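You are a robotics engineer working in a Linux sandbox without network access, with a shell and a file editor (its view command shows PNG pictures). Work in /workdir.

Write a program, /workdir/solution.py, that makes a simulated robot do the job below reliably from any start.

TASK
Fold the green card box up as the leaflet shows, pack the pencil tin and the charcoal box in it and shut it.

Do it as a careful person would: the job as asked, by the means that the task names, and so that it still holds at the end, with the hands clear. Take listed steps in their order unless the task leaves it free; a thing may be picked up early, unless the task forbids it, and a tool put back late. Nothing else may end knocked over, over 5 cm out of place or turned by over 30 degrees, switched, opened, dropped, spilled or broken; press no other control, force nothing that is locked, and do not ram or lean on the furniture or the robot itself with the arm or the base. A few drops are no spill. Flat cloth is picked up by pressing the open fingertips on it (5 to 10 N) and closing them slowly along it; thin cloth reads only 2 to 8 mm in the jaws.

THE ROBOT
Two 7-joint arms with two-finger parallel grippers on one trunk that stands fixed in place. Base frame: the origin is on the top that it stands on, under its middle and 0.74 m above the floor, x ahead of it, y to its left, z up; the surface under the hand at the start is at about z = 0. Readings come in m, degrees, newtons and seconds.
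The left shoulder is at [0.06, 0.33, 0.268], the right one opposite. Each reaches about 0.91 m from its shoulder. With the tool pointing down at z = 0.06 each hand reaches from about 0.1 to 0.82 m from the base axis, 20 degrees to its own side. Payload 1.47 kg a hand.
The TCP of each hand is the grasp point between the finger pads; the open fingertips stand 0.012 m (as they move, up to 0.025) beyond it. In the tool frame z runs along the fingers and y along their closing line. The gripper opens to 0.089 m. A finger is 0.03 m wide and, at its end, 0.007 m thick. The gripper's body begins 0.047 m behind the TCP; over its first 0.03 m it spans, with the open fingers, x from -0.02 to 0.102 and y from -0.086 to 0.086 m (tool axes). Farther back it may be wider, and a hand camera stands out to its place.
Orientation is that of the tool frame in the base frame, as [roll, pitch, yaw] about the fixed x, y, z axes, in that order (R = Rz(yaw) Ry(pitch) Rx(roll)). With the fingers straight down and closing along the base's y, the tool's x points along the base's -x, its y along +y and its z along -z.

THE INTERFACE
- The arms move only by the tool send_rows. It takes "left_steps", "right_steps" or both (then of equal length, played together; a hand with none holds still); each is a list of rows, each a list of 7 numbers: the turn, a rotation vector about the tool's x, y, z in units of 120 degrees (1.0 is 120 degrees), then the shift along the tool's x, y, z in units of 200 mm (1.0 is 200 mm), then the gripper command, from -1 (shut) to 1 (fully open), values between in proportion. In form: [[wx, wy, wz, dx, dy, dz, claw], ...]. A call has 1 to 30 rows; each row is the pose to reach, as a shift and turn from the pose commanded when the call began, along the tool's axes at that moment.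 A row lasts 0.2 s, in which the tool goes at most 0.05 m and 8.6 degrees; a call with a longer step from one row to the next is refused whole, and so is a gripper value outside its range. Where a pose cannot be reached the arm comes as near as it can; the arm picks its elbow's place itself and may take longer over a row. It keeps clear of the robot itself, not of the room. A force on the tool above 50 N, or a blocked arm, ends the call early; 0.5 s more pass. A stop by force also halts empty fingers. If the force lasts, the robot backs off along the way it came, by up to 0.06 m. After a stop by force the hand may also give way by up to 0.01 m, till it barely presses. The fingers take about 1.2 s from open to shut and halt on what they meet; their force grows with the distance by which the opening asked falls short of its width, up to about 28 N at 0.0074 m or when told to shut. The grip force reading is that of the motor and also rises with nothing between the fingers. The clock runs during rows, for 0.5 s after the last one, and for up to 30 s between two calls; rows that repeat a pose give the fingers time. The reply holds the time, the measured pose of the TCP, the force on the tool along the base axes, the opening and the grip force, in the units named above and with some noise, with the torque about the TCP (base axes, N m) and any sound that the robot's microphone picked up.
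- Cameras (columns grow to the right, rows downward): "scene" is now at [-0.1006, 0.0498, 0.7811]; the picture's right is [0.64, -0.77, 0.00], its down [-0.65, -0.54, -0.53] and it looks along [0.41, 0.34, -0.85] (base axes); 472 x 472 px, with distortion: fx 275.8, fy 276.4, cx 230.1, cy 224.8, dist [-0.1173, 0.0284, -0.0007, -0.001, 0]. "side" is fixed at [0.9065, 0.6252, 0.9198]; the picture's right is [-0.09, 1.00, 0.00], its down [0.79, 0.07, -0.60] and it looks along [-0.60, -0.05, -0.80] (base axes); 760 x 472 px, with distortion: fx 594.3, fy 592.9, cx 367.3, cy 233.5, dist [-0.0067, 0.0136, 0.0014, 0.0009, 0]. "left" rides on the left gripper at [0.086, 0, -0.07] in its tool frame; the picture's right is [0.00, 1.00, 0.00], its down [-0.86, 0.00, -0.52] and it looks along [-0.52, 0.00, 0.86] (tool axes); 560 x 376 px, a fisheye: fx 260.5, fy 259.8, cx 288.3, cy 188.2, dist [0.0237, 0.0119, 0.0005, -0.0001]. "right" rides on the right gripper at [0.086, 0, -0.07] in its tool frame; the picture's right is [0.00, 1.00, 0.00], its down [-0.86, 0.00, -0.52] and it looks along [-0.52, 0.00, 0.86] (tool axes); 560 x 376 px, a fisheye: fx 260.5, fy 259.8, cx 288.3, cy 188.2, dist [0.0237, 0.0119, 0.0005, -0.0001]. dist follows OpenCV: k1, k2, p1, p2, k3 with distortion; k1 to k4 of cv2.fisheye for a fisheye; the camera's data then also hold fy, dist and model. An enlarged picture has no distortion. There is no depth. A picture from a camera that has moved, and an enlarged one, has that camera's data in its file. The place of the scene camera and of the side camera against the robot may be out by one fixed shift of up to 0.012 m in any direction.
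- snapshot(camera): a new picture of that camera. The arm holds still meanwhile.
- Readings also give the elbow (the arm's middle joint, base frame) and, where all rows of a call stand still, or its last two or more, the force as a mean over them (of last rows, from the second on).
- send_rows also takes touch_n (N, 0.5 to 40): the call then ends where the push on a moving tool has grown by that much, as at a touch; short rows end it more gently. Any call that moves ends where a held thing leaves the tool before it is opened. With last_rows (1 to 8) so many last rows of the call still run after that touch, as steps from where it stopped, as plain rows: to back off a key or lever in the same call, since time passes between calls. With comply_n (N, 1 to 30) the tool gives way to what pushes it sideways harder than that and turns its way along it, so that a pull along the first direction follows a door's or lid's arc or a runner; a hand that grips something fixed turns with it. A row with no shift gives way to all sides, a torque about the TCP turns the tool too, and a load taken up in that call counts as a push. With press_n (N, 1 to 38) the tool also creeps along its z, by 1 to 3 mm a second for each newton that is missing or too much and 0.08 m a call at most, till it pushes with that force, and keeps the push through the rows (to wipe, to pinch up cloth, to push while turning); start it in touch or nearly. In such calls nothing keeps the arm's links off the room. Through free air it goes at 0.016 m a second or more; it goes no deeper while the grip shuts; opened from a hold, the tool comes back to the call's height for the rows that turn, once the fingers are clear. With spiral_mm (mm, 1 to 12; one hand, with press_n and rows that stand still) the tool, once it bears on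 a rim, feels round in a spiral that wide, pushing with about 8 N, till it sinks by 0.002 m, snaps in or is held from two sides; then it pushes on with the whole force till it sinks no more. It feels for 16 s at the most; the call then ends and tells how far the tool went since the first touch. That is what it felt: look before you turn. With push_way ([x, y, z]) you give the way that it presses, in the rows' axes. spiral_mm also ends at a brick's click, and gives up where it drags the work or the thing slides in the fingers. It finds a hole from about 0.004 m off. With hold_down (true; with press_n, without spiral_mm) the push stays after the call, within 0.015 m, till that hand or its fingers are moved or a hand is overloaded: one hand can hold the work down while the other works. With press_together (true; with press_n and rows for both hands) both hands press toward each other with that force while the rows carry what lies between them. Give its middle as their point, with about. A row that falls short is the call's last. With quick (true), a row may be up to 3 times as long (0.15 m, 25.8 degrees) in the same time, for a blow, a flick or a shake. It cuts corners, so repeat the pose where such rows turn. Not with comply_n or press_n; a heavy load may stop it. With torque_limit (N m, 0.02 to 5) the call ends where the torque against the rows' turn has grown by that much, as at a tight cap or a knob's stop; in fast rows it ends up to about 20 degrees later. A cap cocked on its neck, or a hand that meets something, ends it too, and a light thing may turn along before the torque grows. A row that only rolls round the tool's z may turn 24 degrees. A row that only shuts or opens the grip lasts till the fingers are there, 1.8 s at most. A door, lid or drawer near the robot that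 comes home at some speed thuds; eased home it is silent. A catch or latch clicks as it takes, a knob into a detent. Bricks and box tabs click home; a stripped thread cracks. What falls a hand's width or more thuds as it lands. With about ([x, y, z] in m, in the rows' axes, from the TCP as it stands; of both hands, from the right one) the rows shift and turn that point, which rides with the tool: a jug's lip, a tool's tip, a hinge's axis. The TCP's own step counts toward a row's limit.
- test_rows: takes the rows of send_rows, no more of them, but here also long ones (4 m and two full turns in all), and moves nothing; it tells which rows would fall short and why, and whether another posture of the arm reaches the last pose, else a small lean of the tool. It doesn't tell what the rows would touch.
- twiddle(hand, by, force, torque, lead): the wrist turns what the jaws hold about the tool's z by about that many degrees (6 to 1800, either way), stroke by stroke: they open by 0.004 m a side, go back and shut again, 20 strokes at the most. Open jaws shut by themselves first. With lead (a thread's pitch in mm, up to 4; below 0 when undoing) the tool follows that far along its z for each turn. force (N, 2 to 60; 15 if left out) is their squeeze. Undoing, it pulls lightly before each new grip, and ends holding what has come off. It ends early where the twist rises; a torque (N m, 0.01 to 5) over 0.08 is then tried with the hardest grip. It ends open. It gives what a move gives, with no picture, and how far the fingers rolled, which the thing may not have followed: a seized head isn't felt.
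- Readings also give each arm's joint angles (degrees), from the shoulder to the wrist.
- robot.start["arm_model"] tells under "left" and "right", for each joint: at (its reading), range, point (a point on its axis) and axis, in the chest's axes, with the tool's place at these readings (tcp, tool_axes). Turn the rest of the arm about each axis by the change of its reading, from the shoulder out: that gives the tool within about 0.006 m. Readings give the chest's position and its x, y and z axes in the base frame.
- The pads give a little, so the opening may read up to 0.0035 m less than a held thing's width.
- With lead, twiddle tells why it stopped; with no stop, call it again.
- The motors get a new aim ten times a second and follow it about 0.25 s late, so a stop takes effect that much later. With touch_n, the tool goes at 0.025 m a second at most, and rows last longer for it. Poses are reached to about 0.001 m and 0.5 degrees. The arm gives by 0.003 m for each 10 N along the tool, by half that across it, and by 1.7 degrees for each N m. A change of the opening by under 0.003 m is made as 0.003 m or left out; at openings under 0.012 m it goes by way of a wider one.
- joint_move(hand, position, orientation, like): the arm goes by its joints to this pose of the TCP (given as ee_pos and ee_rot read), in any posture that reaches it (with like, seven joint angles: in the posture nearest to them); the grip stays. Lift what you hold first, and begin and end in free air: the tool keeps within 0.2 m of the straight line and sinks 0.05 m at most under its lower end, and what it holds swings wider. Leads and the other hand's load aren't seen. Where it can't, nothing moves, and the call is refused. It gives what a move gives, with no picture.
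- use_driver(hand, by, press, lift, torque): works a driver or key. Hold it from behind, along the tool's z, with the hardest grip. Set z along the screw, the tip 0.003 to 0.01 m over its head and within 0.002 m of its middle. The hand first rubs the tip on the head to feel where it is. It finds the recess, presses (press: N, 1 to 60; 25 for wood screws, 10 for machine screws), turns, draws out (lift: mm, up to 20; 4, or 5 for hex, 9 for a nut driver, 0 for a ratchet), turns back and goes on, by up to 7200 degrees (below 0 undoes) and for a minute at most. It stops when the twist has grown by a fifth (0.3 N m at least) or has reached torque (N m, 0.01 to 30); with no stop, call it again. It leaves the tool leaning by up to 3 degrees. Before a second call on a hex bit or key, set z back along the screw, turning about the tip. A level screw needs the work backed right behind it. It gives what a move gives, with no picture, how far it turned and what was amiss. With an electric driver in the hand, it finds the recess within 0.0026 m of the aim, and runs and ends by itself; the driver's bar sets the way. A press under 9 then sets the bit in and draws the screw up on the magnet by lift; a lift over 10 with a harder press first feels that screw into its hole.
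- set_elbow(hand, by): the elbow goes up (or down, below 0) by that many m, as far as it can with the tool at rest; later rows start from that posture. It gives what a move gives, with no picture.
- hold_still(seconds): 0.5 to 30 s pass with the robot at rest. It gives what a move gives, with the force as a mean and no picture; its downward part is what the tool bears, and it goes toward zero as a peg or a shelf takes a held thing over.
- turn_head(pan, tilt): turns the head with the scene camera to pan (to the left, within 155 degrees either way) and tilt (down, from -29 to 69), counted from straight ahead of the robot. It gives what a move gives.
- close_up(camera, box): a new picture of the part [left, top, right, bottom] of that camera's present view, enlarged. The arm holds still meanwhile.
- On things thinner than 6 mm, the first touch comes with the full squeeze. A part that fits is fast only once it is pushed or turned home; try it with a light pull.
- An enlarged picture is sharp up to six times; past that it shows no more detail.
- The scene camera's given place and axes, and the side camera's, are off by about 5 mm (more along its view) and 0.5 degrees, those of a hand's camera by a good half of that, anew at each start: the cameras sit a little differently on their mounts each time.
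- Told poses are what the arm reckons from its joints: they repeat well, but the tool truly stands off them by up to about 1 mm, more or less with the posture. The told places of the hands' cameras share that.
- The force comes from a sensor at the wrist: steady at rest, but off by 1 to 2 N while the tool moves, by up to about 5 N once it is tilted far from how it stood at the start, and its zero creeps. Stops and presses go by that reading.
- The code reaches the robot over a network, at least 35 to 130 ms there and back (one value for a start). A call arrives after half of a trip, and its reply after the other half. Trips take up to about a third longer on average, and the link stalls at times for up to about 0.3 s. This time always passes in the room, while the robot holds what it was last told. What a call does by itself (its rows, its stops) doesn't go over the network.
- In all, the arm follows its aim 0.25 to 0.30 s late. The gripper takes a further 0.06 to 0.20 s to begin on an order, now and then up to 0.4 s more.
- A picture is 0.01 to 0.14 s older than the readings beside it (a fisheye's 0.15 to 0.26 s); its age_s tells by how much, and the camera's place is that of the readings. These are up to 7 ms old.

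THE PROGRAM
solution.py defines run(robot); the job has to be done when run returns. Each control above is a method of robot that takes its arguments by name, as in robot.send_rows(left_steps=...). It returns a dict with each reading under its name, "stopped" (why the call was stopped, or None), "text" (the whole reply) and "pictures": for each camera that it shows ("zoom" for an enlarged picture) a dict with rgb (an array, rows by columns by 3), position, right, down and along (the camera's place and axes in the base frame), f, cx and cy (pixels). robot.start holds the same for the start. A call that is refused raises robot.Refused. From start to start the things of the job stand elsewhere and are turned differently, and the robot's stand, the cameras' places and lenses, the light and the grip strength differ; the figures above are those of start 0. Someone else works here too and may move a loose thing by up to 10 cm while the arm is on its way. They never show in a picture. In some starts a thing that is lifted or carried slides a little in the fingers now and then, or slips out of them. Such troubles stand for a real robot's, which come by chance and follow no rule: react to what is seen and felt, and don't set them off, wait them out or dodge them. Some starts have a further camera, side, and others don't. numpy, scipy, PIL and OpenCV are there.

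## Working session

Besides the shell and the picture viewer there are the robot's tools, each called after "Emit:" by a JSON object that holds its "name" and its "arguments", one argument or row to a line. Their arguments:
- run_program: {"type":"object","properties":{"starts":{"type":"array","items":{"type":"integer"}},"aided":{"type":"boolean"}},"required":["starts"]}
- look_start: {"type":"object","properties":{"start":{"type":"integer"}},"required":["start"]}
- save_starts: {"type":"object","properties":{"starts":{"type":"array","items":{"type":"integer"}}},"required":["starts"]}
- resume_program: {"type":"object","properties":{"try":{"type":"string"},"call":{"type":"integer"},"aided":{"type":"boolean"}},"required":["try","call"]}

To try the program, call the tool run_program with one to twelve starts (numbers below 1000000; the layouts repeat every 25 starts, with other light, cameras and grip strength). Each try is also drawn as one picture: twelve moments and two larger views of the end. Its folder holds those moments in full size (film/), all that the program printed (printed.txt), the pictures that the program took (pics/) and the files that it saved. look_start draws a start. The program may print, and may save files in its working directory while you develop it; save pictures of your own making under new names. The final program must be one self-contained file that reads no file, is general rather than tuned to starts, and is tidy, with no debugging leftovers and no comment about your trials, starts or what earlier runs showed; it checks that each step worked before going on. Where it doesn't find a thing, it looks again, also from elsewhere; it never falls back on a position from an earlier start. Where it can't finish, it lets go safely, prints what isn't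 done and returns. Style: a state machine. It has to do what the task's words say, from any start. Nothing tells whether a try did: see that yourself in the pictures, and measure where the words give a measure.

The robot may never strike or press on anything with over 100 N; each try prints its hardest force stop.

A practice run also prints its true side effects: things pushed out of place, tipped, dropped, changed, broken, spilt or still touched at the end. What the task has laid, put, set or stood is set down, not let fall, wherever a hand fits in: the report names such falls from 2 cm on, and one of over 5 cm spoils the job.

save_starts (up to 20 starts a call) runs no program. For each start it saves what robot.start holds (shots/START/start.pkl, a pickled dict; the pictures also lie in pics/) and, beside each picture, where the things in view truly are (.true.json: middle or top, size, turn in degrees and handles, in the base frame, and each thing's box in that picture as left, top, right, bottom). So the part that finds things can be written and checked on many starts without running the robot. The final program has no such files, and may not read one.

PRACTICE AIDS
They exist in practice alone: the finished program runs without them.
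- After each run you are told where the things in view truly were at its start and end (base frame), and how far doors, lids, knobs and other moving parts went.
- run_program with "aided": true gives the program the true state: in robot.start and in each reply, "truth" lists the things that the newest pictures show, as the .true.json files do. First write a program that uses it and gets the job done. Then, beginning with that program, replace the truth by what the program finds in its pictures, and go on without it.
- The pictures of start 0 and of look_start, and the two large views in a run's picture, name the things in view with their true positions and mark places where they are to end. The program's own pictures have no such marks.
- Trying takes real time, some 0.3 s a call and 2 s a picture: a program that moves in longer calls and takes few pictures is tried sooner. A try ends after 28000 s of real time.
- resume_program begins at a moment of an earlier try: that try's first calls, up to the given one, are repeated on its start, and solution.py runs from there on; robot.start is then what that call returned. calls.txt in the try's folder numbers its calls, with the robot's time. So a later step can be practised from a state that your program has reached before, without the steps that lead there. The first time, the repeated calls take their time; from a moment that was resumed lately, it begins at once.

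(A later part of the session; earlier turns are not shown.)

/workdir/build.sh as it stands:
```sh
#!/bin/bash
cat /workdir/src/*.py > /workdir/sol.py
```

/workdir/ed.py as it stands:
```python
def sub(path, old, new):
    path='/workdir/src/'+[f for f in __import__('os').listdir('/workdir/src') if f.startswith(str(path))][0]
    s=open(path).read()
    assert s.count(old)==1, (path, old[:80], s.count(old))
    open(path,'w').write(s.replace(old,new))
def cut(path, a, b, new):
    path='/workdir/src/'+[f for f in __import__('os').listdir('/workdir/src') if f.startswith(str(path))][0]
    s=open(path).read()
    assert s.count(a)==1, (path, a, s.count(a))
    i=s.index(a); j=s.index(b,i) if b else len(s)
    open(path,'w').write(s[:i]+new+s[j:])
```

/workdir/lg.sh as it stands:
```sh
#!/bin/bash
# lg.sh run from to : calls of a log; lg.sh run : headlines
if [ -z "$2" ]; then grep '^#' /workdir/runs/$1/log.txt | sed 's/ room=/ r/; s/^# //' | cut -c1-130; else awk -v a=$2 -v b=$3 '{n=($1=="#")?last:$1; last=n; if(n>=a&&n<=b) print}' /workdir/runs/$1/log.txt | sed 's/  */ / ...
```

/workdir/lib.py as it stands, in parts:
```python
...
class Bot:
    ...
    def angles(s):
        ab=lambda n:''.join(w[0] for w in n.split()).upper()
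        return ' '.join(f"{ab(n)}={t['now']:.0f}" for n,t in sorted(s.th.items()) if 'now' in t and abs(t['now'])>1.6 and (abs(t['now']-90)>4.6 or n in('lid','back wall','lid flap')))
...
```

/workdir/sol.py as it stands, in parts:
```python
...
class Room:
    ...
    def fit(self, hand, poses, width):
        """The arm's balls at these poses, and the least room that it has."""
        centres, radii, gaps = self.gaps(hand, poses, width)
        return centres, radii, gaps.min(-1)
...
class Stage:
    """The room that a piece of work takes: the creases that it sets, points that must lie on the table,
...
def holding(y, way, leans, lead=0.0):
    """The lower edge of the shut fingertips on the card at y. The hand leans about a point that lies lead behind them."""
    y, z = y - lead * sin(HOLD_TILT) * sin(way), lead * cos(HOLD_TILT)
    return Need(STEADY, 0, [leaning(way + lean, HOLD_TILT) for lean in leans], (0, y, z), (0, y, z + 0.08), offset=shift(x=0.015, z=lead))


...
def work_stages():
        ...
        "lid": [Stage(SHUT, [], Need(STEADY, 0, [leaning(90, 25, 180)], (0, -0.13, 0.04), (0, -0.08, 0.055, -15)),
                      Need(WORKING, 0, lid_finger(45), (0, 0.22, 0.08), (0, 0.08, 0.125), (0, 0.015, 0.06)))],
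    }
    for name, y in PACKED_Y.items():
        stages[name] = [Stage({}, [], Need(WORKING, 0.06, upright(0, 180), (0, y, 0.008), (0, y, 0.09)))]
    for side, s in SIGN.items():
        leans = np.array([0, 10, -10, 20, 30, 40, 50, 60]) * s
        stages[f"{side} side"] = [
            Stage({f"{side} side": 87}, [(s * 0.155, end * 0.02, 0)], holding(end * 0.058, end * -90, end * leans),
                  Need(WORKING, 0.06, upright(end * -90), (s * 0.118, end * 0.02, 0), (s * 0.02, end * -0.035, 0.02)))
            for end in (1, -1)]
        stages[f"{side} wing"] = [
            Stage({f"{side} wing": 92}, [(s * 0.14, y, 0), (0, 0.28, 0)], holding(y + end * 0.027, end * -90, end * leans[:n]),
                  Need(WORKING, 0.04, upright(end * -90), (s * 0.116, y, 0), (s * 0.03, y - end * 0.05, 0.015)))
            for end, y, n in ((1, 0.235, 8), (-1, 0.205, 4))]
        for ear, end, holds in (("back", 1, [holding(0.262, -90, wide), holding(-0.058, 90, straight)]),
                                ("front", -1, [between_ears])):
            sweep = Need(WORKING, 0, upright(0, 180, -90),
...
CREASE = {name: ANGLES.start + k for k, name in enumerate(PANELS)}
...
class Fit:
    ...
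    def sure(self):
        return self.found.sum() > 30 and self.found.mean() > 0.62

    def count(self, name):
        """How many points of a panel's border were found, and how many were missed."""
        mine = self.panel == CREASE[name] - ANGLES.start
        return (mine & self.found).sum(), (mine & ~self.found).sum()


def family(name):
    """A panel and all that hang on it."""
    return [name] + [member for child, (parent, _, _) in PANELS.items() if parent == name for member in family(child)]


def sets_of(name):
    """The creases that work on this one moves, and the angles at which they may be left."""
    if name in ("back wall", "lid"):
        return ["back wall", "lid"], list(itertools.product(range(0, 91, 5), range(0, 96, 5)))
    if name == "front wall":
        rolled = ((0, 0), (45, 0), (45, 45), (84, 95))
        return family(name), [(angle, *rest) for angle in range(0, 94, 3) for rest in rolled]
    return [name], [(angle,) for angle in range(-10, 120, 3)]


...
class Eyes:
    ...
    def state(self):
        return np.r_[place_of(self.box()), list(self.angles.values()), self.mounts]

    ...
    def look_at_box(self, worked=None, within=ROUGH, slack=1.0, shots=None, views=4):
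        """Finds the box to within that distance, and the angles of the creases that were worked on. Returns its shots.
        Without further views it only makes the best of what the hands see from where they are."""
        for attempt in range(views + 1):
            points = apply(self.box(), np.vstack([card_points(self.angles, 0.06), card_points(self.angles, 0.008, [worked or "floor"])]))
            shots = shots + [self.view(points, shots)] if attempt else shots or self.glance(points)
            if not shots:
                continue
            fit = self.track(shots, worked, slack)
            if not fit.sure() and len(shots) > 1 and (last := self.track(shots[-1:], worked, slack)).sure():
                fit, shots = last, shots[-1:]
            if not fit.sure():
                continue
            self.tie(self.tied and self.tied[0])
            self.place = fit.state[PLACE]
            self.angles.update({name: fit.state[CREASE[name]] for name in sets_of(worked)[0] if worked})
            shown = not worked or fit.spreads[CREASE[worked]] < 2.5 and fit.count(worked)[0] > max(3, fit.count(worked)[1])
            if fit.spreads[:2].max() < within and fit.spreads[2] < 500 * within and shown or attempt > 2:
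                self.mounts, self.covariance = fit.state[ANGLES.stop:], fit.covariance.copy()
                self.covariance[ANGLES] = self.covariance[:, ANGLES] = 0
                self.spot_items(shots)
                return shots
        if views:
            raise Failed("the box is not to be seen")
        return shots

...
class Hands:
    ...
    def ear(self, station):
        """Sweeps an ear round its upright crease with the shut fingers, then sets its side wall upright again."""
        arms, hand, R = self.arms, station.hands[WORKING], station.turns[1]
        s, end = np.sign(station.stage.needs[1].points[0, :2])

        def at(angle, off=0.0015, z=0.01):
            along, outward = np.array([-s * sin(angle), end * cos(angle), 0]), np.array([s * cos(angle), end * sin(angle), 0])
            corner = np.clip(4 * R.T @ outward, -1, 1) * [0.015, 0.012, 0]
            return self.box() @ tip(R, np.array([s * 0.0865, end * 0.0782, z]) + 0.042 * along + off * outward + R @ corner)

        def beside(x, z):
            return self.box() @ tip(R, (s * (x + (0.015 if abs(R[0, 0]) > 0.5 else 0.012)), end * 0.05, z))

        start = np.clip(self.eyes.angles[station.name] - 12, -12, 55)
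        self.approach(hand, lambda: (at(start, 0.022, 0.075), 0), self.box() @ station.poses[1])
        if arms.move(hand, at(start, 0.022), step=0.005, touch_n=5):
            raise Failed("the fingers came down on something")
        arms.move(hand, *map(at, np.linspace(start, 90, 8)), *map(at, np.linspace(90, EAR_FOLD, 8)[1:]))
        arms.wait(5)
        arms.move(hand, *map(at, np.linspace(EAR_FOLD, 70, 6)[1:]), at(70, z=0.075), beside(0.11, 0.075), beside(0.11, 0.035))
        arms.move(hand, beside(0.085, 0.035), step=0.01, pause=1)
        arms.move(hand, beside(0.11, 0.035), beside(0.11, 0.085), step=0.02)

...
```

View /tmp/a.png

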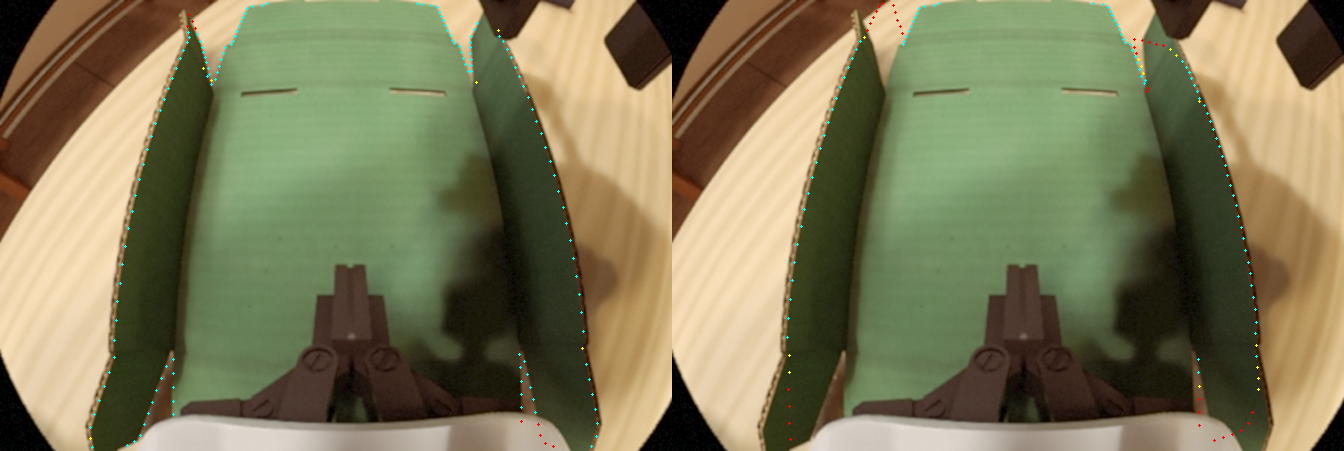

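```bash
cd /workdir; export OMP_NUM_THREADS=1 OPENBLAS_NUM_THREADS=1; python - <<'E'
from ed import *
sub(52,'''    return [name], [(angle,) for''','''    if name.endswith("side"):
        return family(name), [(angle, bent, bent) for angle in range(-4, 110, 4) for bent in (0, -10, -20, -30, -40)]
    return [name], [(angle,) for''')
sub(30,'''            Stage({f"{side} side": 87}, [(s''','''            Stage({f"{side} side": 88, f"{side} front ear": -20, f"{side} back ear": -20}, [(s''')
sub(30,'''(s * 0.155, end * 0.02, 0)], holding(''','''(s * 0.155, end * 0.02, 0)],
                  holding(''')
sub(60,'''np.clip(self.eyes.angles[station.name] - 12, -12, 55)''','''np.clip(self.eyes.angles[station.name] + 3, -25, 55)''')
sub(55,'''            if not fit.sure() and len(shots) > 1 and (last''','''            if not fit.sure() and attempt and len(shots) > 1 and (last''')
sub(55,'''            self.angles.update({name: fit.state[CREASE[name]] for name in sets_of(worked)[0] if worked})
            shown = not worked or fit.spreads[CREASE[worked]] < 2.5 and fit.count(worked)[0] > max(3, fit.count(worked)[1])
''','''            shown = not worked or (fit.spreads[CREASE[worked]] < 2.5 and fit.count(worked)[0] > max(3, fit.count(worked)[1])
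                                   and abs(fit.state[CREASE[worked]] - self.angles[worked]) < 15)
            self.angles.update({name: fit.state[CREASE[name]] for name in (sets_of(worked)[0] if worked else [])})
''')
E
./build.sh; ./lg.sh 072_start13 | tail -22; ./lg.sh 072_start13 640 790 130 | grep -v -E 'snap|hold ' | awk '/travel|give_way/{if(n++%3)next} {print}' | head -90
```

```text
389 t=755 crease  [left wing] v0 by left r15 at (471,605,137.9)
OK left wing 92 true 92
426 t=835 shift_box  [flap] v0 by right r16 at (462,611,139.7) -> (496,551,139.7)
466 t=931 crease  [flap] v0 by right r15 at (498,552,139.8)
OK flap 59 true 59
505 t=1026 shift_box  [back wall] v0 by right r10 at (498,557,139.6) -> (364,477,147.1)
556 t=1130 crease  [back wall] v0 by right r8 at (364,474,146.9)
OK back wall 40 true 91
587 t=1196 pack  [pencil tin] v0 by left r24 at (359,475,146.9)
623 t=1281 pack  [charcoal box] v0 by left r24 at (362,475,147.0)
TROUBLE at 639 in pack: the right arm finds no clear way
649 t=1333 pack  [charcoal box] v0 by left r24 at (364,473,147.0)
TROUBLE at 658 in pack: the right arm finds no clear way
668 t=1368 pack  [charcoal box] v0 by left r24 at (364,473,147.0)
684 t=1396 pack  [charcoal box] v0 by left r24 at (364,473,147.0)
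TROUBLE at 700 in pack: the fingers came down on the charcoal box
716 t=1451 pack  [charcoal box] v0 by left r24 at (364,475,146.8)
TROUBLE at 727 in pack: the charcoal box has been moved
753 t=1506 pack  [charcoal box] v0 by left r24 at (366,474,146.2)
773 t=1546 pack  [charcoal box] v0 by left r24 at (366,474,146.2)
TROUBLE at 780 in pack: the left arm was stopped: stopped in row 15 (left hand): the held thing left the tool; the commanded pose 
END missing ['charcoal box', 'lid'] t=1566 calls=785 wall=1894 cpu=276
 640 t=1320 unload<let_go:1926 r tip=[73.4 465.7 76.4] F=[-0.9 -1. -0.6] w=37.7 
 641 t=1321 travel<put:922 r tip=[74.1 464.7 48.] F=[-1. -0.9 -0.4] w=37.7 
 643 t=1325 set_down<put:1886 r tip=[74.4 465. 8.7] F=[-1.2 -0.8 0.8] w=37.7 el=41 
 644 t=1327 set_down<put:1892 r tip=[74.7 464.7 10.] F=[-1. -1. -0.1] w=49.6 el=41 
 645 t=1329 set_down<put:1893 r tip=[74.9 464.3 68.3] F=[-1. -0.9 0.] w=49.6 
 646 t=1331 set_down<put:1894 r tip=[76.6 463.4 75.1] F=[-1.1 -0.9 0.] w=79.6 
 647 t=1332 let_go<recover:2101 l tip=[158. -213.3 184.1] F=[-0.6 -0.7 -1.2] w=80.2 
 648 t=1333 let_go<recover:2101 r tip=[76.1 463.8 105.] F=[-1.3 -0.7 -0.2] w=79.6 
 649 trk l (364,473,147.0) n=197 f=0.88 sd=0.4,0.23 0s
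 649 ERR (-2,0,0.1) L+6
# 649 t=1333 pack [charcoal box] v0 by left room=24 at (364,473,147.0)
 653 t=1339 travel<pick:922 r tip=[60.3 472.8 105.6] F=[-0.8 -1.3 -0.1] w=79.6 
 654 item c (48,127,118.4) ERR (-4,1,0.4) z=9 tilt=0
 655 t=1341 pick<park:1870 r tip=[59.5 472.2 71.4] F=[-1. -1.2 -0.1] w=61.9 
 656 t=1344 pick<park:1871 r tip=[59.4 472.5 11.3] F=[-0.8 -1.1 0.2] w=61.9 el=41 
 657 t=1346 pick<park:1873 r tip=[58.6 473. 7.8] F=[-0.8 -0.9 0.6] w=37.7 el=41 
 658 t=1348 pick<park:1877 r tip=[59.1 472.4 47.5] F=[-1. -1.1 -0.8] w=37.7 
# TROUBLE at 658 in pack: the right arm finds no clear way
 659 t=1355 unload<let_go:1926 r tip=[58.5 472.9 76.8] F=[-1.2 -1.1 -0.5] w=37.7 
 662 t=1360 set_down<put:1886 r tip=[59. 472.1 7.6] F=[-1.2 -0.7 0.8] w=37.7 
 663 t=1362 set_down<put:1892 r tip=[59.4 471.8 9.] F=[-1. -1.1 -0.1] w=49.6 
 664 t=1364 set_down<put:1893 r tip=[59.5 472.3 69.3] F=[-1. -1.2 -0.3] w=49.6 
 665 t=1366 set_down<put:1894 r tip=[61.1 471.3 76.] F=[-1. -1. -0.3] w=79.6 
 666 t=1367 let_go<recover:2101 l tip=[160.1 -214.2 184.1] F=[-1. -0.9 -1.1] w=80.2 
 667 t=1368 let_go<recover:2101 r tip=[61.3 471.2 105.1] F=[-1.1 -1. -0.4] w=79.6 
 668 trk l (364,473,147.0) n=198 f=0.88 sd=0.4,0.23 0s
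 668 ERR (-2,0,0.1) L+6
# 668 t=1368 pack [charcoal box] v0 by left room=24 at (364,473,147.0)
 670 t=1372 travel<pick:922 r tip=[60.8 470.7 106.] F=[-1.1 -1. -0.3] w=79.6 
 671 item c (48,128,118.8) ERR (-4,1,0.8) z=9 tilt=0
 672 t=1373 pick<park:1870 r tip=[59. 470.9 71.7] F=[-1. -1. -0.1] w=62.6 
 673 t=1376 pick<park:1871 r tip=[59.1 470.9 11.3] F=[-0.9 -0.8 0.] w=62.6 el=41 
 674 t=1379 pick<park:1873 r tip=[58.3 471.3 7.6] F=[-0.8 -0.9 0.5] w=37.7 el=41 
 675 t=1380 pick<park:1877 r tip=[58.5 471.1 47.2] F=[-1.1 -1.1 -0.4] w=37.7 
 678 t=1385 travel<put:922 r tip=[-92.1 523.8 132.1] F=[-1.1 -1. -0.6] w=37.7 
 681 t=1391 set_down<put:1886 r tip=[-163. 625.5 7.7] F=[-1.5 -1. 1.] w=37.7 
 682 t=1393 set_down<put:1892 r tip=[-162.9 625.3 9.2] F=[-1.4 -1.1 0.3] w=50.0 
 683 t=1394 set_down<put:1893 r tip=[-162.8 625.4 69.7] F=[-1.2 -1.1 -0.1] w=50.0 
 684 t=1396 set_down<put:1894 r tip=[-161.9 623.9 76.3] F=[-1.4 -1. 0.] w=79.9 
# 684 t=1396 pack [charcoal box] v0 by left room=24 at (364,473,147.0)
 685 t=1405 give_way<make_room:902 r tip=[-188.9 586.2 164.8] F=[-1.3 -1.3 0.1] w=79.6 
 688 t=1409 give_way<make_room:902 r tip=[-266.7 447.2 314.] F=[-0.4 -0.9 0.1] w=79.9 
 691 t=1416 travel<pick:922 l tip=[-157.6 273.4 265.9] F=[-0.9 -0.8 -1.5] w=80.2 el=72 
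 694 t=1420 set_ travel<pick:922 !!left hand out of reach, approa row 1
 697 t=1426 travel<pick:922 l tip=[-152.7 608.4 102.6] F=[-1.1 -0.8 -0.9] w=80.2 
 698 item c (165,-127,448.4) ERR (4,5,0.4) z=9 tilt=0
 699 t=1428 pick<pack:1870 l tip=[-160.5 611.2 67.1] F=[-1.3 -1.1 -1.4] w=61.9 
 700 t=1431 pick<pack:1871 l tip=[-160.2 610.4 16.7] F=[-0.6 -1. -1.5] w=61.9 
# TROUBLE at 700 in pack: the fingers came down on the charcoal box
 701 t=1432 let_go<recover:2101 l tip=[-160.8 611.1 99.8] F=[-0.7 -0.9 -1.6] w=61.9 
 702 t=1433 let_go<recover:2101 r tip=[-266.4 447.3 313.9] F=[-0.3 -0.9 0.4] w=79.9 
 705 t=1438 set_ travel<view:922 !!left hand out of reach, approa row 1
 708 t=1443 set_ travel<view:922 !!left hand out of reach, approa row 1
 711 t=1446 set_ travel<view:922 !!left hand out of reach, approa row 1
 715 t=1451 travel<view:922 l tip=[-69.3 16.6 119.5] F=[-1.1 -0.9 -1.3] w=61.9 
 716 trk l (364,475,146.8) n=137 f=0.67 sd=0.5,0.16 0s
 716 ERR (-1,-1,-0.1) L+6 c(-28,59,-1.6)
# 716 t=1451 pack [charcoal box] v0 by left room=24 at (364,475,146.8)
 719 t=1457 travel<pick:922 l tip=[-65.4 421.8 316.] F=[-0.9 -1.2 -1.6] w=79.9 el=53 
 722 t=1461 travel<pick:922 l tip=[-3.7 505.4 294.6] F=[-0.6 -1.2 -1.5] w=79.9 
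 726 t=1466 travel<pick:922 l tip=[-164. 612.6 102.4] F=[-1. -1.1 -1.8] w=79.9 
 727 item c (112,-157,452.0) ERR (2,6,2.0) z=9 tilt=0
# TROUBLE at 727 in pack: the charcoal box has been moved
 728 t=1467 let_go<recover:2101 l tip=[-164.3 612.5 104.6] F=[-1.1 -1.2 -1.4] w=79.9 
 729 t=1468 let_go<recover:2101 r tip=[-268.8 448. 313.9] F=[-0.2 -1.2 0.3] w=79.9 
 732 t=1475 travel<view:922 l tip=[-81.4 339. 169.1] F=[-1.2 -1. -1.4] w=79.9 el=46 
 735 t=1479 travel<view:922 l tip=[-113. 95.7 203.8] F=[-0.8 -1.1 -1.7] w=79.9 el=102 
 738 t=1483 set_ travel<view:922 !!left hand out of reach, approa row 1
 741 trk l (363,474,146.8) n=202 f=0.62 sd=0.6,0.20 0s
 743 t=1493 travel<view:922 l tip=[-4.7 75.1 170.2] F=[-0.8 -1. -1.5] w=79.9 el=111 
 747 t=1498 travel<view:922 l tip=[-5.6 75.5 168.7] F=[-1. -1.1 -1.5] w=79.9 
 748 trk ll (363,474,146.8) n=337 f=0.51 sd=0.4,0.15 1s
 748 trk l (367,472,145.6) n=130 f=0.40 sd=0.6,0.20 0s
 752 t=1506 travel<view:922 l tip=[38.4 19.3 211.8] F=[-0.7 -1.1 -1.4] w=79.9 el=41 
 753 trk lll (364,474,146.6) n=516 f=0.59 sd=0.4,0.13 1s
 753 trk l (366,474,146.2) n=143 f=0.62 sd=0.7,0.27 0s
 753 ERR (-4,-1,-0.8) L+6 c(2,6,2.0)
# 753 t=1506 pack [charcoal box] v0 by left room=24 at (366,474,146.2)
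 757 t=1518 travel<pick:922 l tip=[-44.1 423.5 258.] F=[-0.6 -1.4 -1.3] w=79.9 el=72 
 760 t=1522 travel<pick:922 l tip=[-129.9 649.4 104.] F=[-0.9 -1.5 -1.6] w=79.9 
 763 item c (110,-157,451.7) ERR (2,4,1.7) z=9 tilt=0
 764 t=1526 pick<park:1870 l tip=[-127.5 650.5 68.] F=[-0.8 -2. -1.8] w=61.9 
 765 t=1529 pick<park:1871 l tip=[-127.9 651. 7.9] F=[-0.6 -1.1 -1.4] w=61.9 
 766 t=1532 pick<park:1873 l tip=[-127.8 651.1 4.4] F=[-0.8 -1.1 -1.] w=37.7 
 767 t=1533 pick<park:1877 l tip=[-127.4 650.8 44.] F=[-0.8 -1.3 -1.9] w=37.7 
 769 t=1537 travel<put:922 l tip=[-265. 657.8 43.8] F=[-0.6 -1. -1.8] w=37.7 
 770 t=1540 set_down<put:1886 l tip=[-265.3 657.4 4.2] F=[-0.6 -1.1 -0.7] w=37.7 
 771 t=1542 set_down<put:1892 l tip=[-265.2 657.3 5.6] F=[-0.5 -1.1 -1.4] w=49.6 
 772 t=1543 set_down<put:1893 l tip=[-264.8 657.2 64.7] F=[-0.7 -1.1 -1.8] w=49.6 
 773 t=1546 set_down<put:1894 l tip=[-265. 657.5 72.1] F=[-0.7 -1.2 -1.5] w=79.6 
```

```bash
cd /workdir; ls; wc -l src/*.py; cat build.sh; cat stub_dev.py; cat lg.sh; ls runs | tail -12
```

```text
__pycache__
an_coll.py
build.sh
d_way.py
dev.py
dev_old.py
ed.py
exp_coll.py
exp_drag.py
exp_sides.py
fake.py
fakes.sh
fit_coll.py
fit_coll2.py
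fit_coll3.py
fk.py
geo.py
hh.py
kin.py
kin2.py
lg.sh
lib.py
maps.py
mont.py
offl.py
p_test.py
pics
pr.sh
runs
shots
sol.py
solution.py
src
src_ctx6
src_ctx7
start0
steps.py
stub.py
stub_dev.py
tab.py
v_balls.py
v_ch.py
v_cmp.py
v_col.py
v_crop.py
v_itm.py
v_its.py
v_leaf.py
v_one.py
v_rep.py
v_res.py
v_sur.py
v_trk.py
   218 src/10_geometry.py
   158 src/20_room.py
   288 src/30_plan.py
   263 src/40_arms.py
   126 src/50_shot.py
   167 src/52_fit.py
   260 src/55_eyes.py
   465 src/60_skills.py
   179 src/70_job.py
  2124 total
#!/bin/bash
cat /workdir/src/*.py > /workdir/sol.py
import sys; sys.path.insert(0,'/workdir'); import dev
def run(robot): dev.quiet(robot,tries=4)
#!/bin/bash
# lg.sh run from to : calls of a log; lg.sh run : headlines
if [ -z "$2" ]; then grep '^#' /workdir/runs/$1/log.txt | sed 's/ room=/ r/; s/^# //' | cut -c1-130; else awk -v a=$2 -v b=$3 '{n=($1=="#")?last:$1; last=n; if(n>=a&&n<=b) print}' /workdir/runs/$1/log.txt | sed 's/  */ /g; s/ send / /; s/<crease//; s/\[ /[/g; s/ \]/]/g' | cut -c1-${4:-150}; fi
070_start0
070_start10
070_start2
070_start7
071_start0
071_start25
072_start1
072_start10
072_start13
072_start4
072_start5
072_start8
```

```bash
cd /workdir; cat src/70_job.py
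```

```text
# ---------------------------------------------------------------------------------- the state machine

STEPS = (("right side", "left side"), ("right back ear", "left back ear"), ("right front ear", "left front ear"),
         ("front wall",), ("right wing", "left wing"), ("flap",), ("back wall",), ("pencil tin",), ("charcoal box",), ("lid",))
GOOD_ANGLES = {"side": (81, 98), "ear": (86, 112), "wing": (86, 106), "flap": (45, 80), "back wall": (32, 75),
               "front wall": (82, 97), "lid": (86, 102)}
TRIES, MOVES = 6, 50


class Job:
    """Each state is a method that does its part and returns the next state."""

    def __init__(self, robot):
        self.arms = Arms(robot)
        self.eyes = Eyes(self.arms)
        self.hands = Hands(self.arms, self.eyes)
        self.done, self.worked, self.surveyed = set(), None, False
        self.failures, self.moves = 0, 0

    def remaining(self):
        return [names for group in STEPS if (names := [name for name in group if name not in self.done])]

    def survey(self):
        for hand in HANDS:
            self.arms.lift(hand, TRAVEL_Z)
        self.eyes.survey()
        self.surveyed = True
        return self.choose

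    def choose(self):
        """Picks the next step and where to do it."""
        if not self.remaining():
            return self.finish
        (now, *later), eyes, hands = self.remaining(), self.eyes, self.hands
        station = find_station(self.arms.room, eyes.angles, eyes.loose(), place_of(eyes.box()), now, sum(later, []))
        hands.begin(station)
        if hands.obstacle():
            state = self.clear
        elif len(station.route) > 1:
            state = self.shift_box
        else:
            state = self.pack if station.name in ITEMS else self.crease
        if (state != self.crease or not hands.holds_for(station)) and hands.release():
            eyes.look_at_box(slack=2)
            return self.choose
        return state

    def clear(self):
        """Puts a loose thing out of the way."""
        self.park(self.hands.obstacle(), HANDS)
        return self.moved

    def shift_box(self):
        hands, route = self.hands, self.hands.station.route
        if len(wall_grips(self.eyes.angles)):
            hands.slide(route)
            self.eyes.look_at_box()
        else:
            goal = route[np.argmin(np.r_[(norm(route[:, :2] - route[0, :2]) < 0.08) & (abs(route[:, 2] - route[0, 2]) < 20), False]) - 1]
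            if abs(goal[2] - route[0, 2]) < 5 or not hands.nudge(goal):
                hands.drag(goal)
        return self.moved

    def moved(self):
        self.moves += 1
        if self.moves > MOVES:
            raise Failed("things don't come to lie where they should")
        return self.choose

    def crease(self):
        hands, station = self.hands, self.hands.station
        self.worked = station.name
        if station.name in ("back wall", "lid"):
            (hands.lid if station.name == "lid" else hands.back_wall)(station)
        else:
            hands.hold(station)
            {"ear": hands.ear, "wall": hands.front_wall}.get(station.name.split()[-1], hands.fold)(station)
        return self.check

    def check(self):
        """Looks whether the crease of the last step stands as it should."""
        name, result = self.hands.station.name, self.hands.station.stage.result
        self.eyes.angles.update(result)
        self.eyes.look_at_box(self.worked)
        low, high = GOOD_ANGLES.get(name) or GOOD_ANGLES[name.split()[-1]]
        if not low <= self.eyes.angles[name] <= high:
            raise Failed(f"the {name} stands at {self.eyes.angles[name]:.0f} degrees")
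        if name == "front wall":
            self.eyes.angles.update(result)
        return self.step_done

    def pack(self):
        hands, name, hand = self.hands, self.hands.station.name, self.hands.station.hands[WORKING]
        grasps = item_grasps(name, [0])[:2]
        if hands.grasp_room(name, hand, grasps, self.eyes.items[name][None]).max() < 0.004:
            self.park(name, [hand])
            return self.moved
        hands.pick(name, hand, grasps)
        hands.put_in_box(name)
        return self.step_done

    def park(self, name, takers):
        """Moves a loose thing to where it is in nobody's way and one of these hands can take it up."""
        hands, room, eyes = self.hands, self.arms.room, self.eyes
        start, grasps = eyes.items[name], item_grasps(name, (0, 15, -15, 30, -30))
        places = np.array([(x, y, start[2] + turn) for x in np.arange(-0.2, 0.8, 0.03) for y in np.arange(-0.9, 0.9, 0.03)
                           for turn in range(0, 360, 30)])
        corners = apply(flat(places), rectangle(*ITEMS[name][:2]))
        places = places[np.minimum(room.on_table(corners), room.to_furniture(corners)).min(-1) > 0.03]
        free = np.max([in_parts(lambda part: hands.grasp_room(name, taker, grasps[:2], part).max(1), places) for taker in takers], 0)
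        places, free = places[free > AMPLE], free[free > AMPLE]
        away = np.minimum(hands.station.room_for(name, places), near_item(name, places, eyes.solid_points(without=name)))
        places, free, away = (part[away > 0.025] for part in (places, free, away))
        bare = eyes.shot("scene").evidence("bare wood", apply(flat(places), rim(rectangle(0.14, 0.08), 0.02)[0])).mean(-1)
        cost = (norm((places - start) * [1, 1, 0]) + 0.0005 * abs(wrap(places[:, 2] - start[2])) - 0.15 * bare
                + 3 * np.maximum(0.16 - away, 0) + 5 * np.maximum(0.05 - free, 0))
        options = []
        for hand in HANDS:
            free = np.minimum(hands.grasp_room(name, hand, grasps, start[None])[0], ENOUGH)
            for i in np.argsort(-free, kind="stable")[:min(4, (free > 0).sum())]:
                there = in_parts(lambda part: hands.grasp_room(name, hand, grasps[i, None], part)[:, 0], places)
                options += [(cost[k] + cramped(free[i]) + cramped(there[k]) + 0.005 * i, hand, i, k) for k in np.nonzero(there > ENOUGH)[0]]
        if not options:
            raise Failed(f"found no way to move the {name}")
        _, hand, i, k = min(options)
        hands.pick(name, hand, grasps[i, None])
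        hands.put(name, flat(places[k]) @ grasps[i], places[k])

    def step_done(self):
        self.done.add(self.hands.station.name)
        self.worked, self.failures, self.moves, self.arms.room.caution = None, 0, 0, 0.0
        return self.choose

    def after(self, failure):
        """The state that follows a failure."""
        self.moves += isinstance(failure, Changed)
        self.failures += not isinstance(failure, Changed) or self.moves > MOVES
        if isinstance(failure, Cramped) and self.surveyed:
            self.arms.room.caution = (self.arms.room.caution + 0.006) % 0.02
        return self.recover if self.failures < TRIES else self.finish if self.failures == TRIES else None

    def recover(self):
        """Hands off, then a fresh look."""
        self.let_go()
        if not self.surveyed:
            return self.survey
        self.eyes.taken &= self.done
        self.eyes.look_at_box(self.worked, slack=2)
        return self.choose

    def let_go(self):
        arms = self.arms
        if arms.loaded:
            self.hands.unload()
        for hand in HANDS:
            if not self.hands.holding or hand != self.hands.holding[0]:
                arms.aim[hand] = arms.pose(hand)
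                if arms.reading[f"{hand}_grip_force"] > 10 and arms.width(hand) > 0.0005:
                    arms.grip(hand, arms.width(hand) + 0.015)
                arms.lift(hand, 0.12)
        self.hands.release()
        self.eyes.tie(None)
        arms.busy = None

    def finish(self):
        self.let_go()


def run(robot):
    job = Job(robot)
    state = job.survey
    while state:
        try:
            state = state()
        except Failed as failure:
            print(f"Trouble: {failure}.")
            state = job.after(failure)
    missing = sum(job.remaining(), [])
    print(f"Not done: {', '.join(missing)}." if missing else "The box is folded, packed and shut.")
```

```bash
cd /workdir; cat src/40_arms.py
```

```text
# ---------------------------------------------------------------------------------- moving the arms

# The room that a travelling arm keeps: to its limits, the robot, the furniture, the table, what is on it, the other arm.
MARGINS = np.array([0.008, 0.014, 0.02, 0.012, 0.014, 0.028])
DRIFT = 0.03
LOAD, LOAD_RADIUS = np.array([(x, 0, 0.005) for x in (-0.045, 0, 0.045)]), 0.028


def polar(hand, M):
    """A pose as azimuth, radius and height about the shoulder, the fingers' lean (two numbers) and their roll."""
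    offset = M[:3, 3] - SHOULDER[hand]
    R = rz(-heading(offset)) @ M[:3, :3]
    lean = unit(np.cross(-UP, R[:, 2])) * np.degrees(np.arccos(np.clip(-R[2, 2], -1, 1)))
    return np.array([heading(offset), norm(offset[:2]), M[2, 3], lean[0], lean[1], heading(spin(lean).T @ R[:, 0])])


def from_polar(hand, q):
    azimuth, radius, height, _, _, roll = q.T
    position = np.stack([radius * cos(azimuth), radius * sin(azimuth), height], -1) + SHOULDER[hand] * [1, 1, 0]
    return pose(rz(azimuth) @ spin(q[:, 3:] * [1, 1, 0]) @ down(roll), position)


def rows_between(a, b):
    """About how many rows it takes from one polar pose to another."""
    azimuth, radius, height, lean_x, lean_y, roll = (b - a).T
    length = np.sqrt((np.radians(azimuth) * (a + b).T[1] / 2) ** 2 + radius ** 2 + height ** 2)
    return np.maximum(length / 0.038, np.sqrt(lean_x ** 2 + lean_y ** 2 + (azimuth + roll) ** 2) / 7.6) + 0.1 * length / 0.038


def drift(hand, M, joints):
    """How far the arm with these joint angles is from its planned posture for that pose."""
    return norm(posture(hand, M, 0, joints)[0] - posture(hand, M, 0)[0]).max()


class Arms:
    """Both arms: their last readings and orders, straight moves, and ways round what stands in the room."""

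    def __init__(self, robot):
        self.robot, self.reading = robot, robot.start
        self.aim = {hand: self.pose(hand) for hand in HANDS}
        self.opening = {hand: self.width(hand) for hand in HANDS}
        self.room, self.clutter = None, None
        self.busy, self.loaded = None, None
        self.random = np.random.default_rng(0)

    def call(self, control, **arguments):
        try:
            reply = getattr(self.robot, control)(**arguments)
        except self.robot.Refused as refusal:
            raise Failed(f"{control} was refused: {refusal}") from refusal
        self.reading = {**self.reading, **reply}
        return reply

    def pose(self, hand):
        turn = Rotation.from_euler("xyz", self.reading[f"{hand}_ee_rot"], degrees=True)
        return pose(turn.as_matrix(), self.reading[f"{hand}_ee_pos"])

    def width(self, hand):
        return self.reading[f"{hand}_gripper_width"]

    def force(self, hand):
        return np.array(self.reading[f"{hand}_ft_force"])

    def joints(self, hand):
        return np.array(self.reading[f"{hand}_joint angles"]) * MIRROR[hand]

    def balls(self, hand):
        return posture(hand, self.pose(hand), self.width(hand), self.joints(hand))[:2]

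    def wait(self, seconds):
        self.call("hold_still", seconds=float(seconds))

    def row(self, hand, goal, width):
        aim = self.aim[hand]
        step = aim[:3, :3].T @ (goal[:3, 3] - aim[:3, 3])
        return np.r_[turn_between(aim, goal) / 120, step / 0.2, np.clip(width / 0.0445 - 1, -1, 1)]

    def move(self, hand, *waypoints, step=0.04, turn=8.0, pause=0, **options):
        """Goes straight through poses or (pose, opening) pairs. Tells whether touch_n ended the move."""
        track, start, opening = [], self.aim[hand], self.opening[hand]
        for waypoint in waypoints:
            goal, width = waypoint if isinstance(waypoint, tuple) else (waypoint, opening)
            distance, angle = gap(start, goal)
            n = int(np.ceil(max(distance / step, angle / turn, abs(width - opening) / 0.015, 1) - 1e-6))
            track += [(between(start, goal, i / n), opening + (width - opening) * i / n) for i in range(1, n + 1)]
            start, opening = goal, width
        track += [(start, opening)] * pause
        for _ in range(len(track) + 5):
            rows = list(itertools.takewhile(lambda r: abs(r).max() <= 1, (self.row(hand, *entry) for entry in track[:30])))
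            reply = self.call("send_rows", **{f"{hand}_steps": np.array(rows).tolist()}, **options)
            stopped, done = reply["stopped"], len(rows)
            if stopped and (number := re.search(r"row (\d+)", stopped)):
                done = min(int(number.group(1)), done)
            self.aim[hand], self.opening[hand] = track[done - 1]
            if any("out of reach" in key for key in reply) and gap(self.aim[hand], self.pose(hand))[0] > 0.006:
                self.aim[hand] = self.pose(hand)
                raise Cramped(f"the {hand} arm falls short")
            if stopped or "press_n" in options:
                self.aim[hand] = self.pose(hand)
            if stopped and "touch_n" in options and "as much as" in stopped:
                return True
            if stopped and ("left the tool" not in stopped or hand == self.loaded):
                raise Failed(f"the {hand} arm was stopped: {stopped}")
            track = track[done - 1 if stopped else done:]
            if not track:
                return False
        raise Failed(f"the {hand} arm keeps being stopped")

    def arrive(self, hand, tolerance=0.0012):
        """Makes sure, in free air, that the hand is where it was sent."""
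        goal = self.aim[hand]
        for attempt in range(4):
            distance, angle = gap(self.pose(hand), goal)
            if distance < tolerance * max(1, attempt) and angle < 0.7 * max(1, attempt):
                return
            if attempt == 0:
                self.wait(0.5)
                continue
            self.aim[hand] = self.pose(hand)
            if attempt == 3 or distance > 0.05:
                raise Cramped(f"the {hand} hand doesn't get to where it was sent")
            self.move(hand, goal, step=0.01, pause=2)

    def straighten(self, hand):
        """Brings the elbow back up to the posture that the plans reckon with, and tells how far off it stays."""
        off = drift(hand, self.aim[hand], self.joints(hand))
        for _ in range(6 * (off > DRIFT)):
            self.call("set_elbow", hand=hand, by=0.2)
            before, off = off, drift(hand, self.aim[hand], self.joints(hand))
            if off < DRIFT or off > before - 0.01:
                break
        return off

    def grip(self, hand, width):
        self.move(hand, (self.aim[hand], width), pause=2)
        return self.width(hand)

    def lift(self, hand, height, step=0.02):
        """Straight up, to a TCP at least that high."""
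        self.move(hand, shift(z=max(0, height - self.aim[hand][2, 3])) @ self.aim[hand], step=step)
        self.aim[hand] = self.pose(hand)

    def clearance(self, hand, poses, width, clutter, others, joints=None):
        """For each pose, the room left in each of the respects that MARGINS lists; others is a set of balls or None."""
        centres, radii, gaps = self.room.gaps(hand, poses, width, joints)
        tool = some((centres, radii), LOWER_BALLS)
        if hand == self.loaded:
            load = apply(poses, LOAD)
            tool = np.hstack([tool[0], load]), np.r_[tool[1], [LOAD_RADIUS] * len(LOAD)]
            gaps[:, 1:] = np.minimum(gaps[:, 1:], np.stack([self.room.to_robot(load), self.room.to_furniture(load)], -1).min(1) - LOAD_RADIUS)
        return np.c_[gaps, (tool[0][..., 2] - tool[1]).min(-1), apart(tool, (clutter, 0.005 + 0.12 * np.maximum(clutter[:, 2] - 0.06, 0))),
                     apart((centres, radii), others) if others else np.ones(len(poses))]

    def scatter(self, ends, count):
        """Random polar poses near two ends and between them."""
        random, scale = self.random, np.linspace(0.05, 1, count) ** 0.7
        nearer = random.integers(0, 2, count)
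        poses = ends[nearer] + random.random((count, 1)) ** 2 * (ends[1 - nearer] - ends[nearer]) * 0.6
        poses += random.normal(size=poses.shape) * scale[:, None] * [14, 0, 0, 5, 5, 25]
        poses[:, 1] += scale * (random.uniform(0.2, 0.6, count) - poses[:, 1]) * (random.random(count) < 0.6)
        poses[:, 2] = np.minimum(poses[:, 2] + scale * random.uniform(0, 0.35, count), max(TRAVEL_Z, ends[:, 2].max()))
        erect, in_plane, rolled = random.random((3, count)) < scale ** 0.5 / 2
        poses[erect, 3:5] *= 0.3
        poses[in_plane, 3], poses[in_plane, 4] = 0, ends[nearer[in_plane], 4]
        poses[rolled, 5] = ends[np.argmax(abs(ends[:, 4])), 5]
        return poses

    def way(self, hand, goal, width, others, care=1.0):
        """A short way to the goal that keeps clear, as legs of poses, or None. It is sought in a net of random poses."""
        ends, clutter = np.array([self.aim[hand], goal]), self.clutter()
        at_ends = self.clearance(hand, ends, width, clutter, others, np.array([self.joints(hand), solve(hand, goal)]))
        nodes = np.array([polar(hand, M) for M in ends])

        def keeps_clear(poses, joints=None, grace=0.0):
            away = norm(poses[:, None, :3, 3] - ends[:, :3, 3])
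            needed = np.minimum(care * MARGINS, (at_ends - 0.003 + 0.12 * care ** 2 * away[..., None]).min(1))
            return (self.clearance(hand, poses, width, clutter, others, joints) >= needed - grace).all(-1)

        def leg(a, b, joints):
            """The poses from node a to node b and the joint angles at its end, if the arm gets there in good posture."""
            poses = from_polar(hand, np.linspace(nodes[a], nodes[b], 2 * int(rows_between(nodes[a], nodes[b]) + 1) + 1))
            if not keeps_clear(poses[1::3], grace=0.03).all():
                return None
            joints = np.array(list(itertools.accumulate(poses[1:], lambda seed, M: solve(hand, M, seed), initial=joints)))
            planned = solve(hand, poses[-1])
            if abs(joints[-1] - planned)[3:].max() < 35 and keeps_clear(poses, joints).all():
                return list(poses[2::2]), planned if drift(hand, poses[-1], joints[-1]) > DRIFT else joints[-1]
            return None

        def free(polars):
            return in_parts(lambda part: keeps_clear(from_polar(hand, part), grace=0.002), polars, 300)

        if direct := leg(0, 1, self.joints(hand)):
            return [direct[0]]
        for count in (500, 2500):
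            more = self.scatter(nodes[:2], count)
            nodes = np.vstack([nodes, more[free(more)]])
            effort = rows_between(nodes[:, None], nodes) * (1 + (hand == self.loaded) * 10 * (nodes[:, 2:3] + nodes[:, 2]))
            near = effort <= np.sort(effort)[:, :12].max(1)
            near[:2] = effort[:2] <= np.sort(effort[:2])[:, :50].max(1, keepdims=True)
            a, b = np.nonzero(np.triu(near | near.T, 1))
            net = np.zeros_like(effort)
            net[a, b] = effort[a, b] * free((nodes[a] + nodes[b]) / 2)
            for _ in range(25):
                onward = dijkstra(net, directed=False, indices=1, return_predecessors=True)[1]
                path, joints, node = [], self.joints(hand), 0
                while onward[node] >= 0:
                    step = next(((n, found) for n in chain(onward, node)[:0:-1] if (found := leg(node, n, joints))), None)
                    if not step:
                        net[node, onward[node]] = net[onward[node], node] = 0
                        break
                    node, (poses, joints) = step
                    path.append(poses)
                if node == 1:
                    return path
                if onward[0] < 0:
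                    break
        return None

    def follow(self, hand, legs, width):
        for leg in legs:
            self.move(hand, (leg[0], width), *leg[1:], step=0.025 if hand == self.loaded else 0.045, turn=8.4)
            if self.straighten(hand) > 2 * DRIFT and leg is not legs[-1]:
                raise Cramped(f"the {hand} elbow stays out of place")
        self.arrive(hand)

    def give_way(self, hand, balls, shunned=None):
        """Takes the arm to a near resting pose that is clear of these balls and the other arm, and far from the shunned ones."""
        now, width, other = polar(hand, self.aim[hand]), self.opening[hand], self.balls(OTHER[hand])
        rests = np.array(list(itertools.product(MIRROR[hand][0] * np.arange(-135, 76, 10), (0.25, 0.32, 0.4, 0.5, 0.6),
                                                (0.2, TRAVEL_Z), [0], [0], {np.clip(now[5], -140, 140), now[5] / 2})))
        poses = from_polar(hand, rests)
        good = np.nonzero((self.clearance(hand, poses, width, self.clutter(), other) > MARGINS + 0.003).all(-1))[0]
        away, far = (in_parts(lambda part: apart(posture(hand, part, width), them), poses[good], 50) for them in (balls, shunned or balls))
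        effort = (0.3 * rows_between(now, rests[good]) + 200 * np.maximum(0.08 - np.minimum(away, far), 0)
                  + 0.12 * np.maximum(MIRROR[hand][0] * rests[good, 0], 0) + self.random.random(len(good)))
        for i, care in zip(good[away > 0.015][np.argsort(effort[away > 0.015])][::4], (1.0, 1.0, 0.8, 0.8, 0.6)):
            if path := self.way(hand, poses[i], width, other, care):
                return self.follow(hand, path, width)
        raise Cramped(f"the {hand} arm finds nowhere to rest")

    def make_room(self, hand, poses, width, passing=()):
        """An idle other arm gives way to the hand at these poses, and as far as it can to those that the hand is passing."""
        other, swept = OTHER[hand], []
        for part in (poses, [*poses, *passing]):
            centres, radii, _ = posture(hand, np.array(part), width)
            swept.append((centres.reshape(-1, 3), np.tile(radii, len(centres))))
        if other != self.busy and apart(swept[1], self.balls(other)) < MARGINS[-1]:
            self.give_way(other, *swept)

    def travel(self, hand, goal, width, then=()):
        """Takes the hand to the goal. An idle other arm gives way, also to the poses that then follow."""
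        wide, passing = max(width, self.width(hand)), []
        for care in (1.0, 0.8, 0.6):
            self.aim[hand] = self.pose(hand)
            try:
                self.make_room(hand, [goal, *then], wide, passing)
                if path := self.way(hand, goal, wide, self.balls(OTHER[hand]), care):
                    return self.follow(hand, path, width)
                passing = sum(self.way(hand, goal, wide, None) or [], [])
            except Cramped:
                pass
        raise Cramped(f"the {hand} arm finds no clear way")
```

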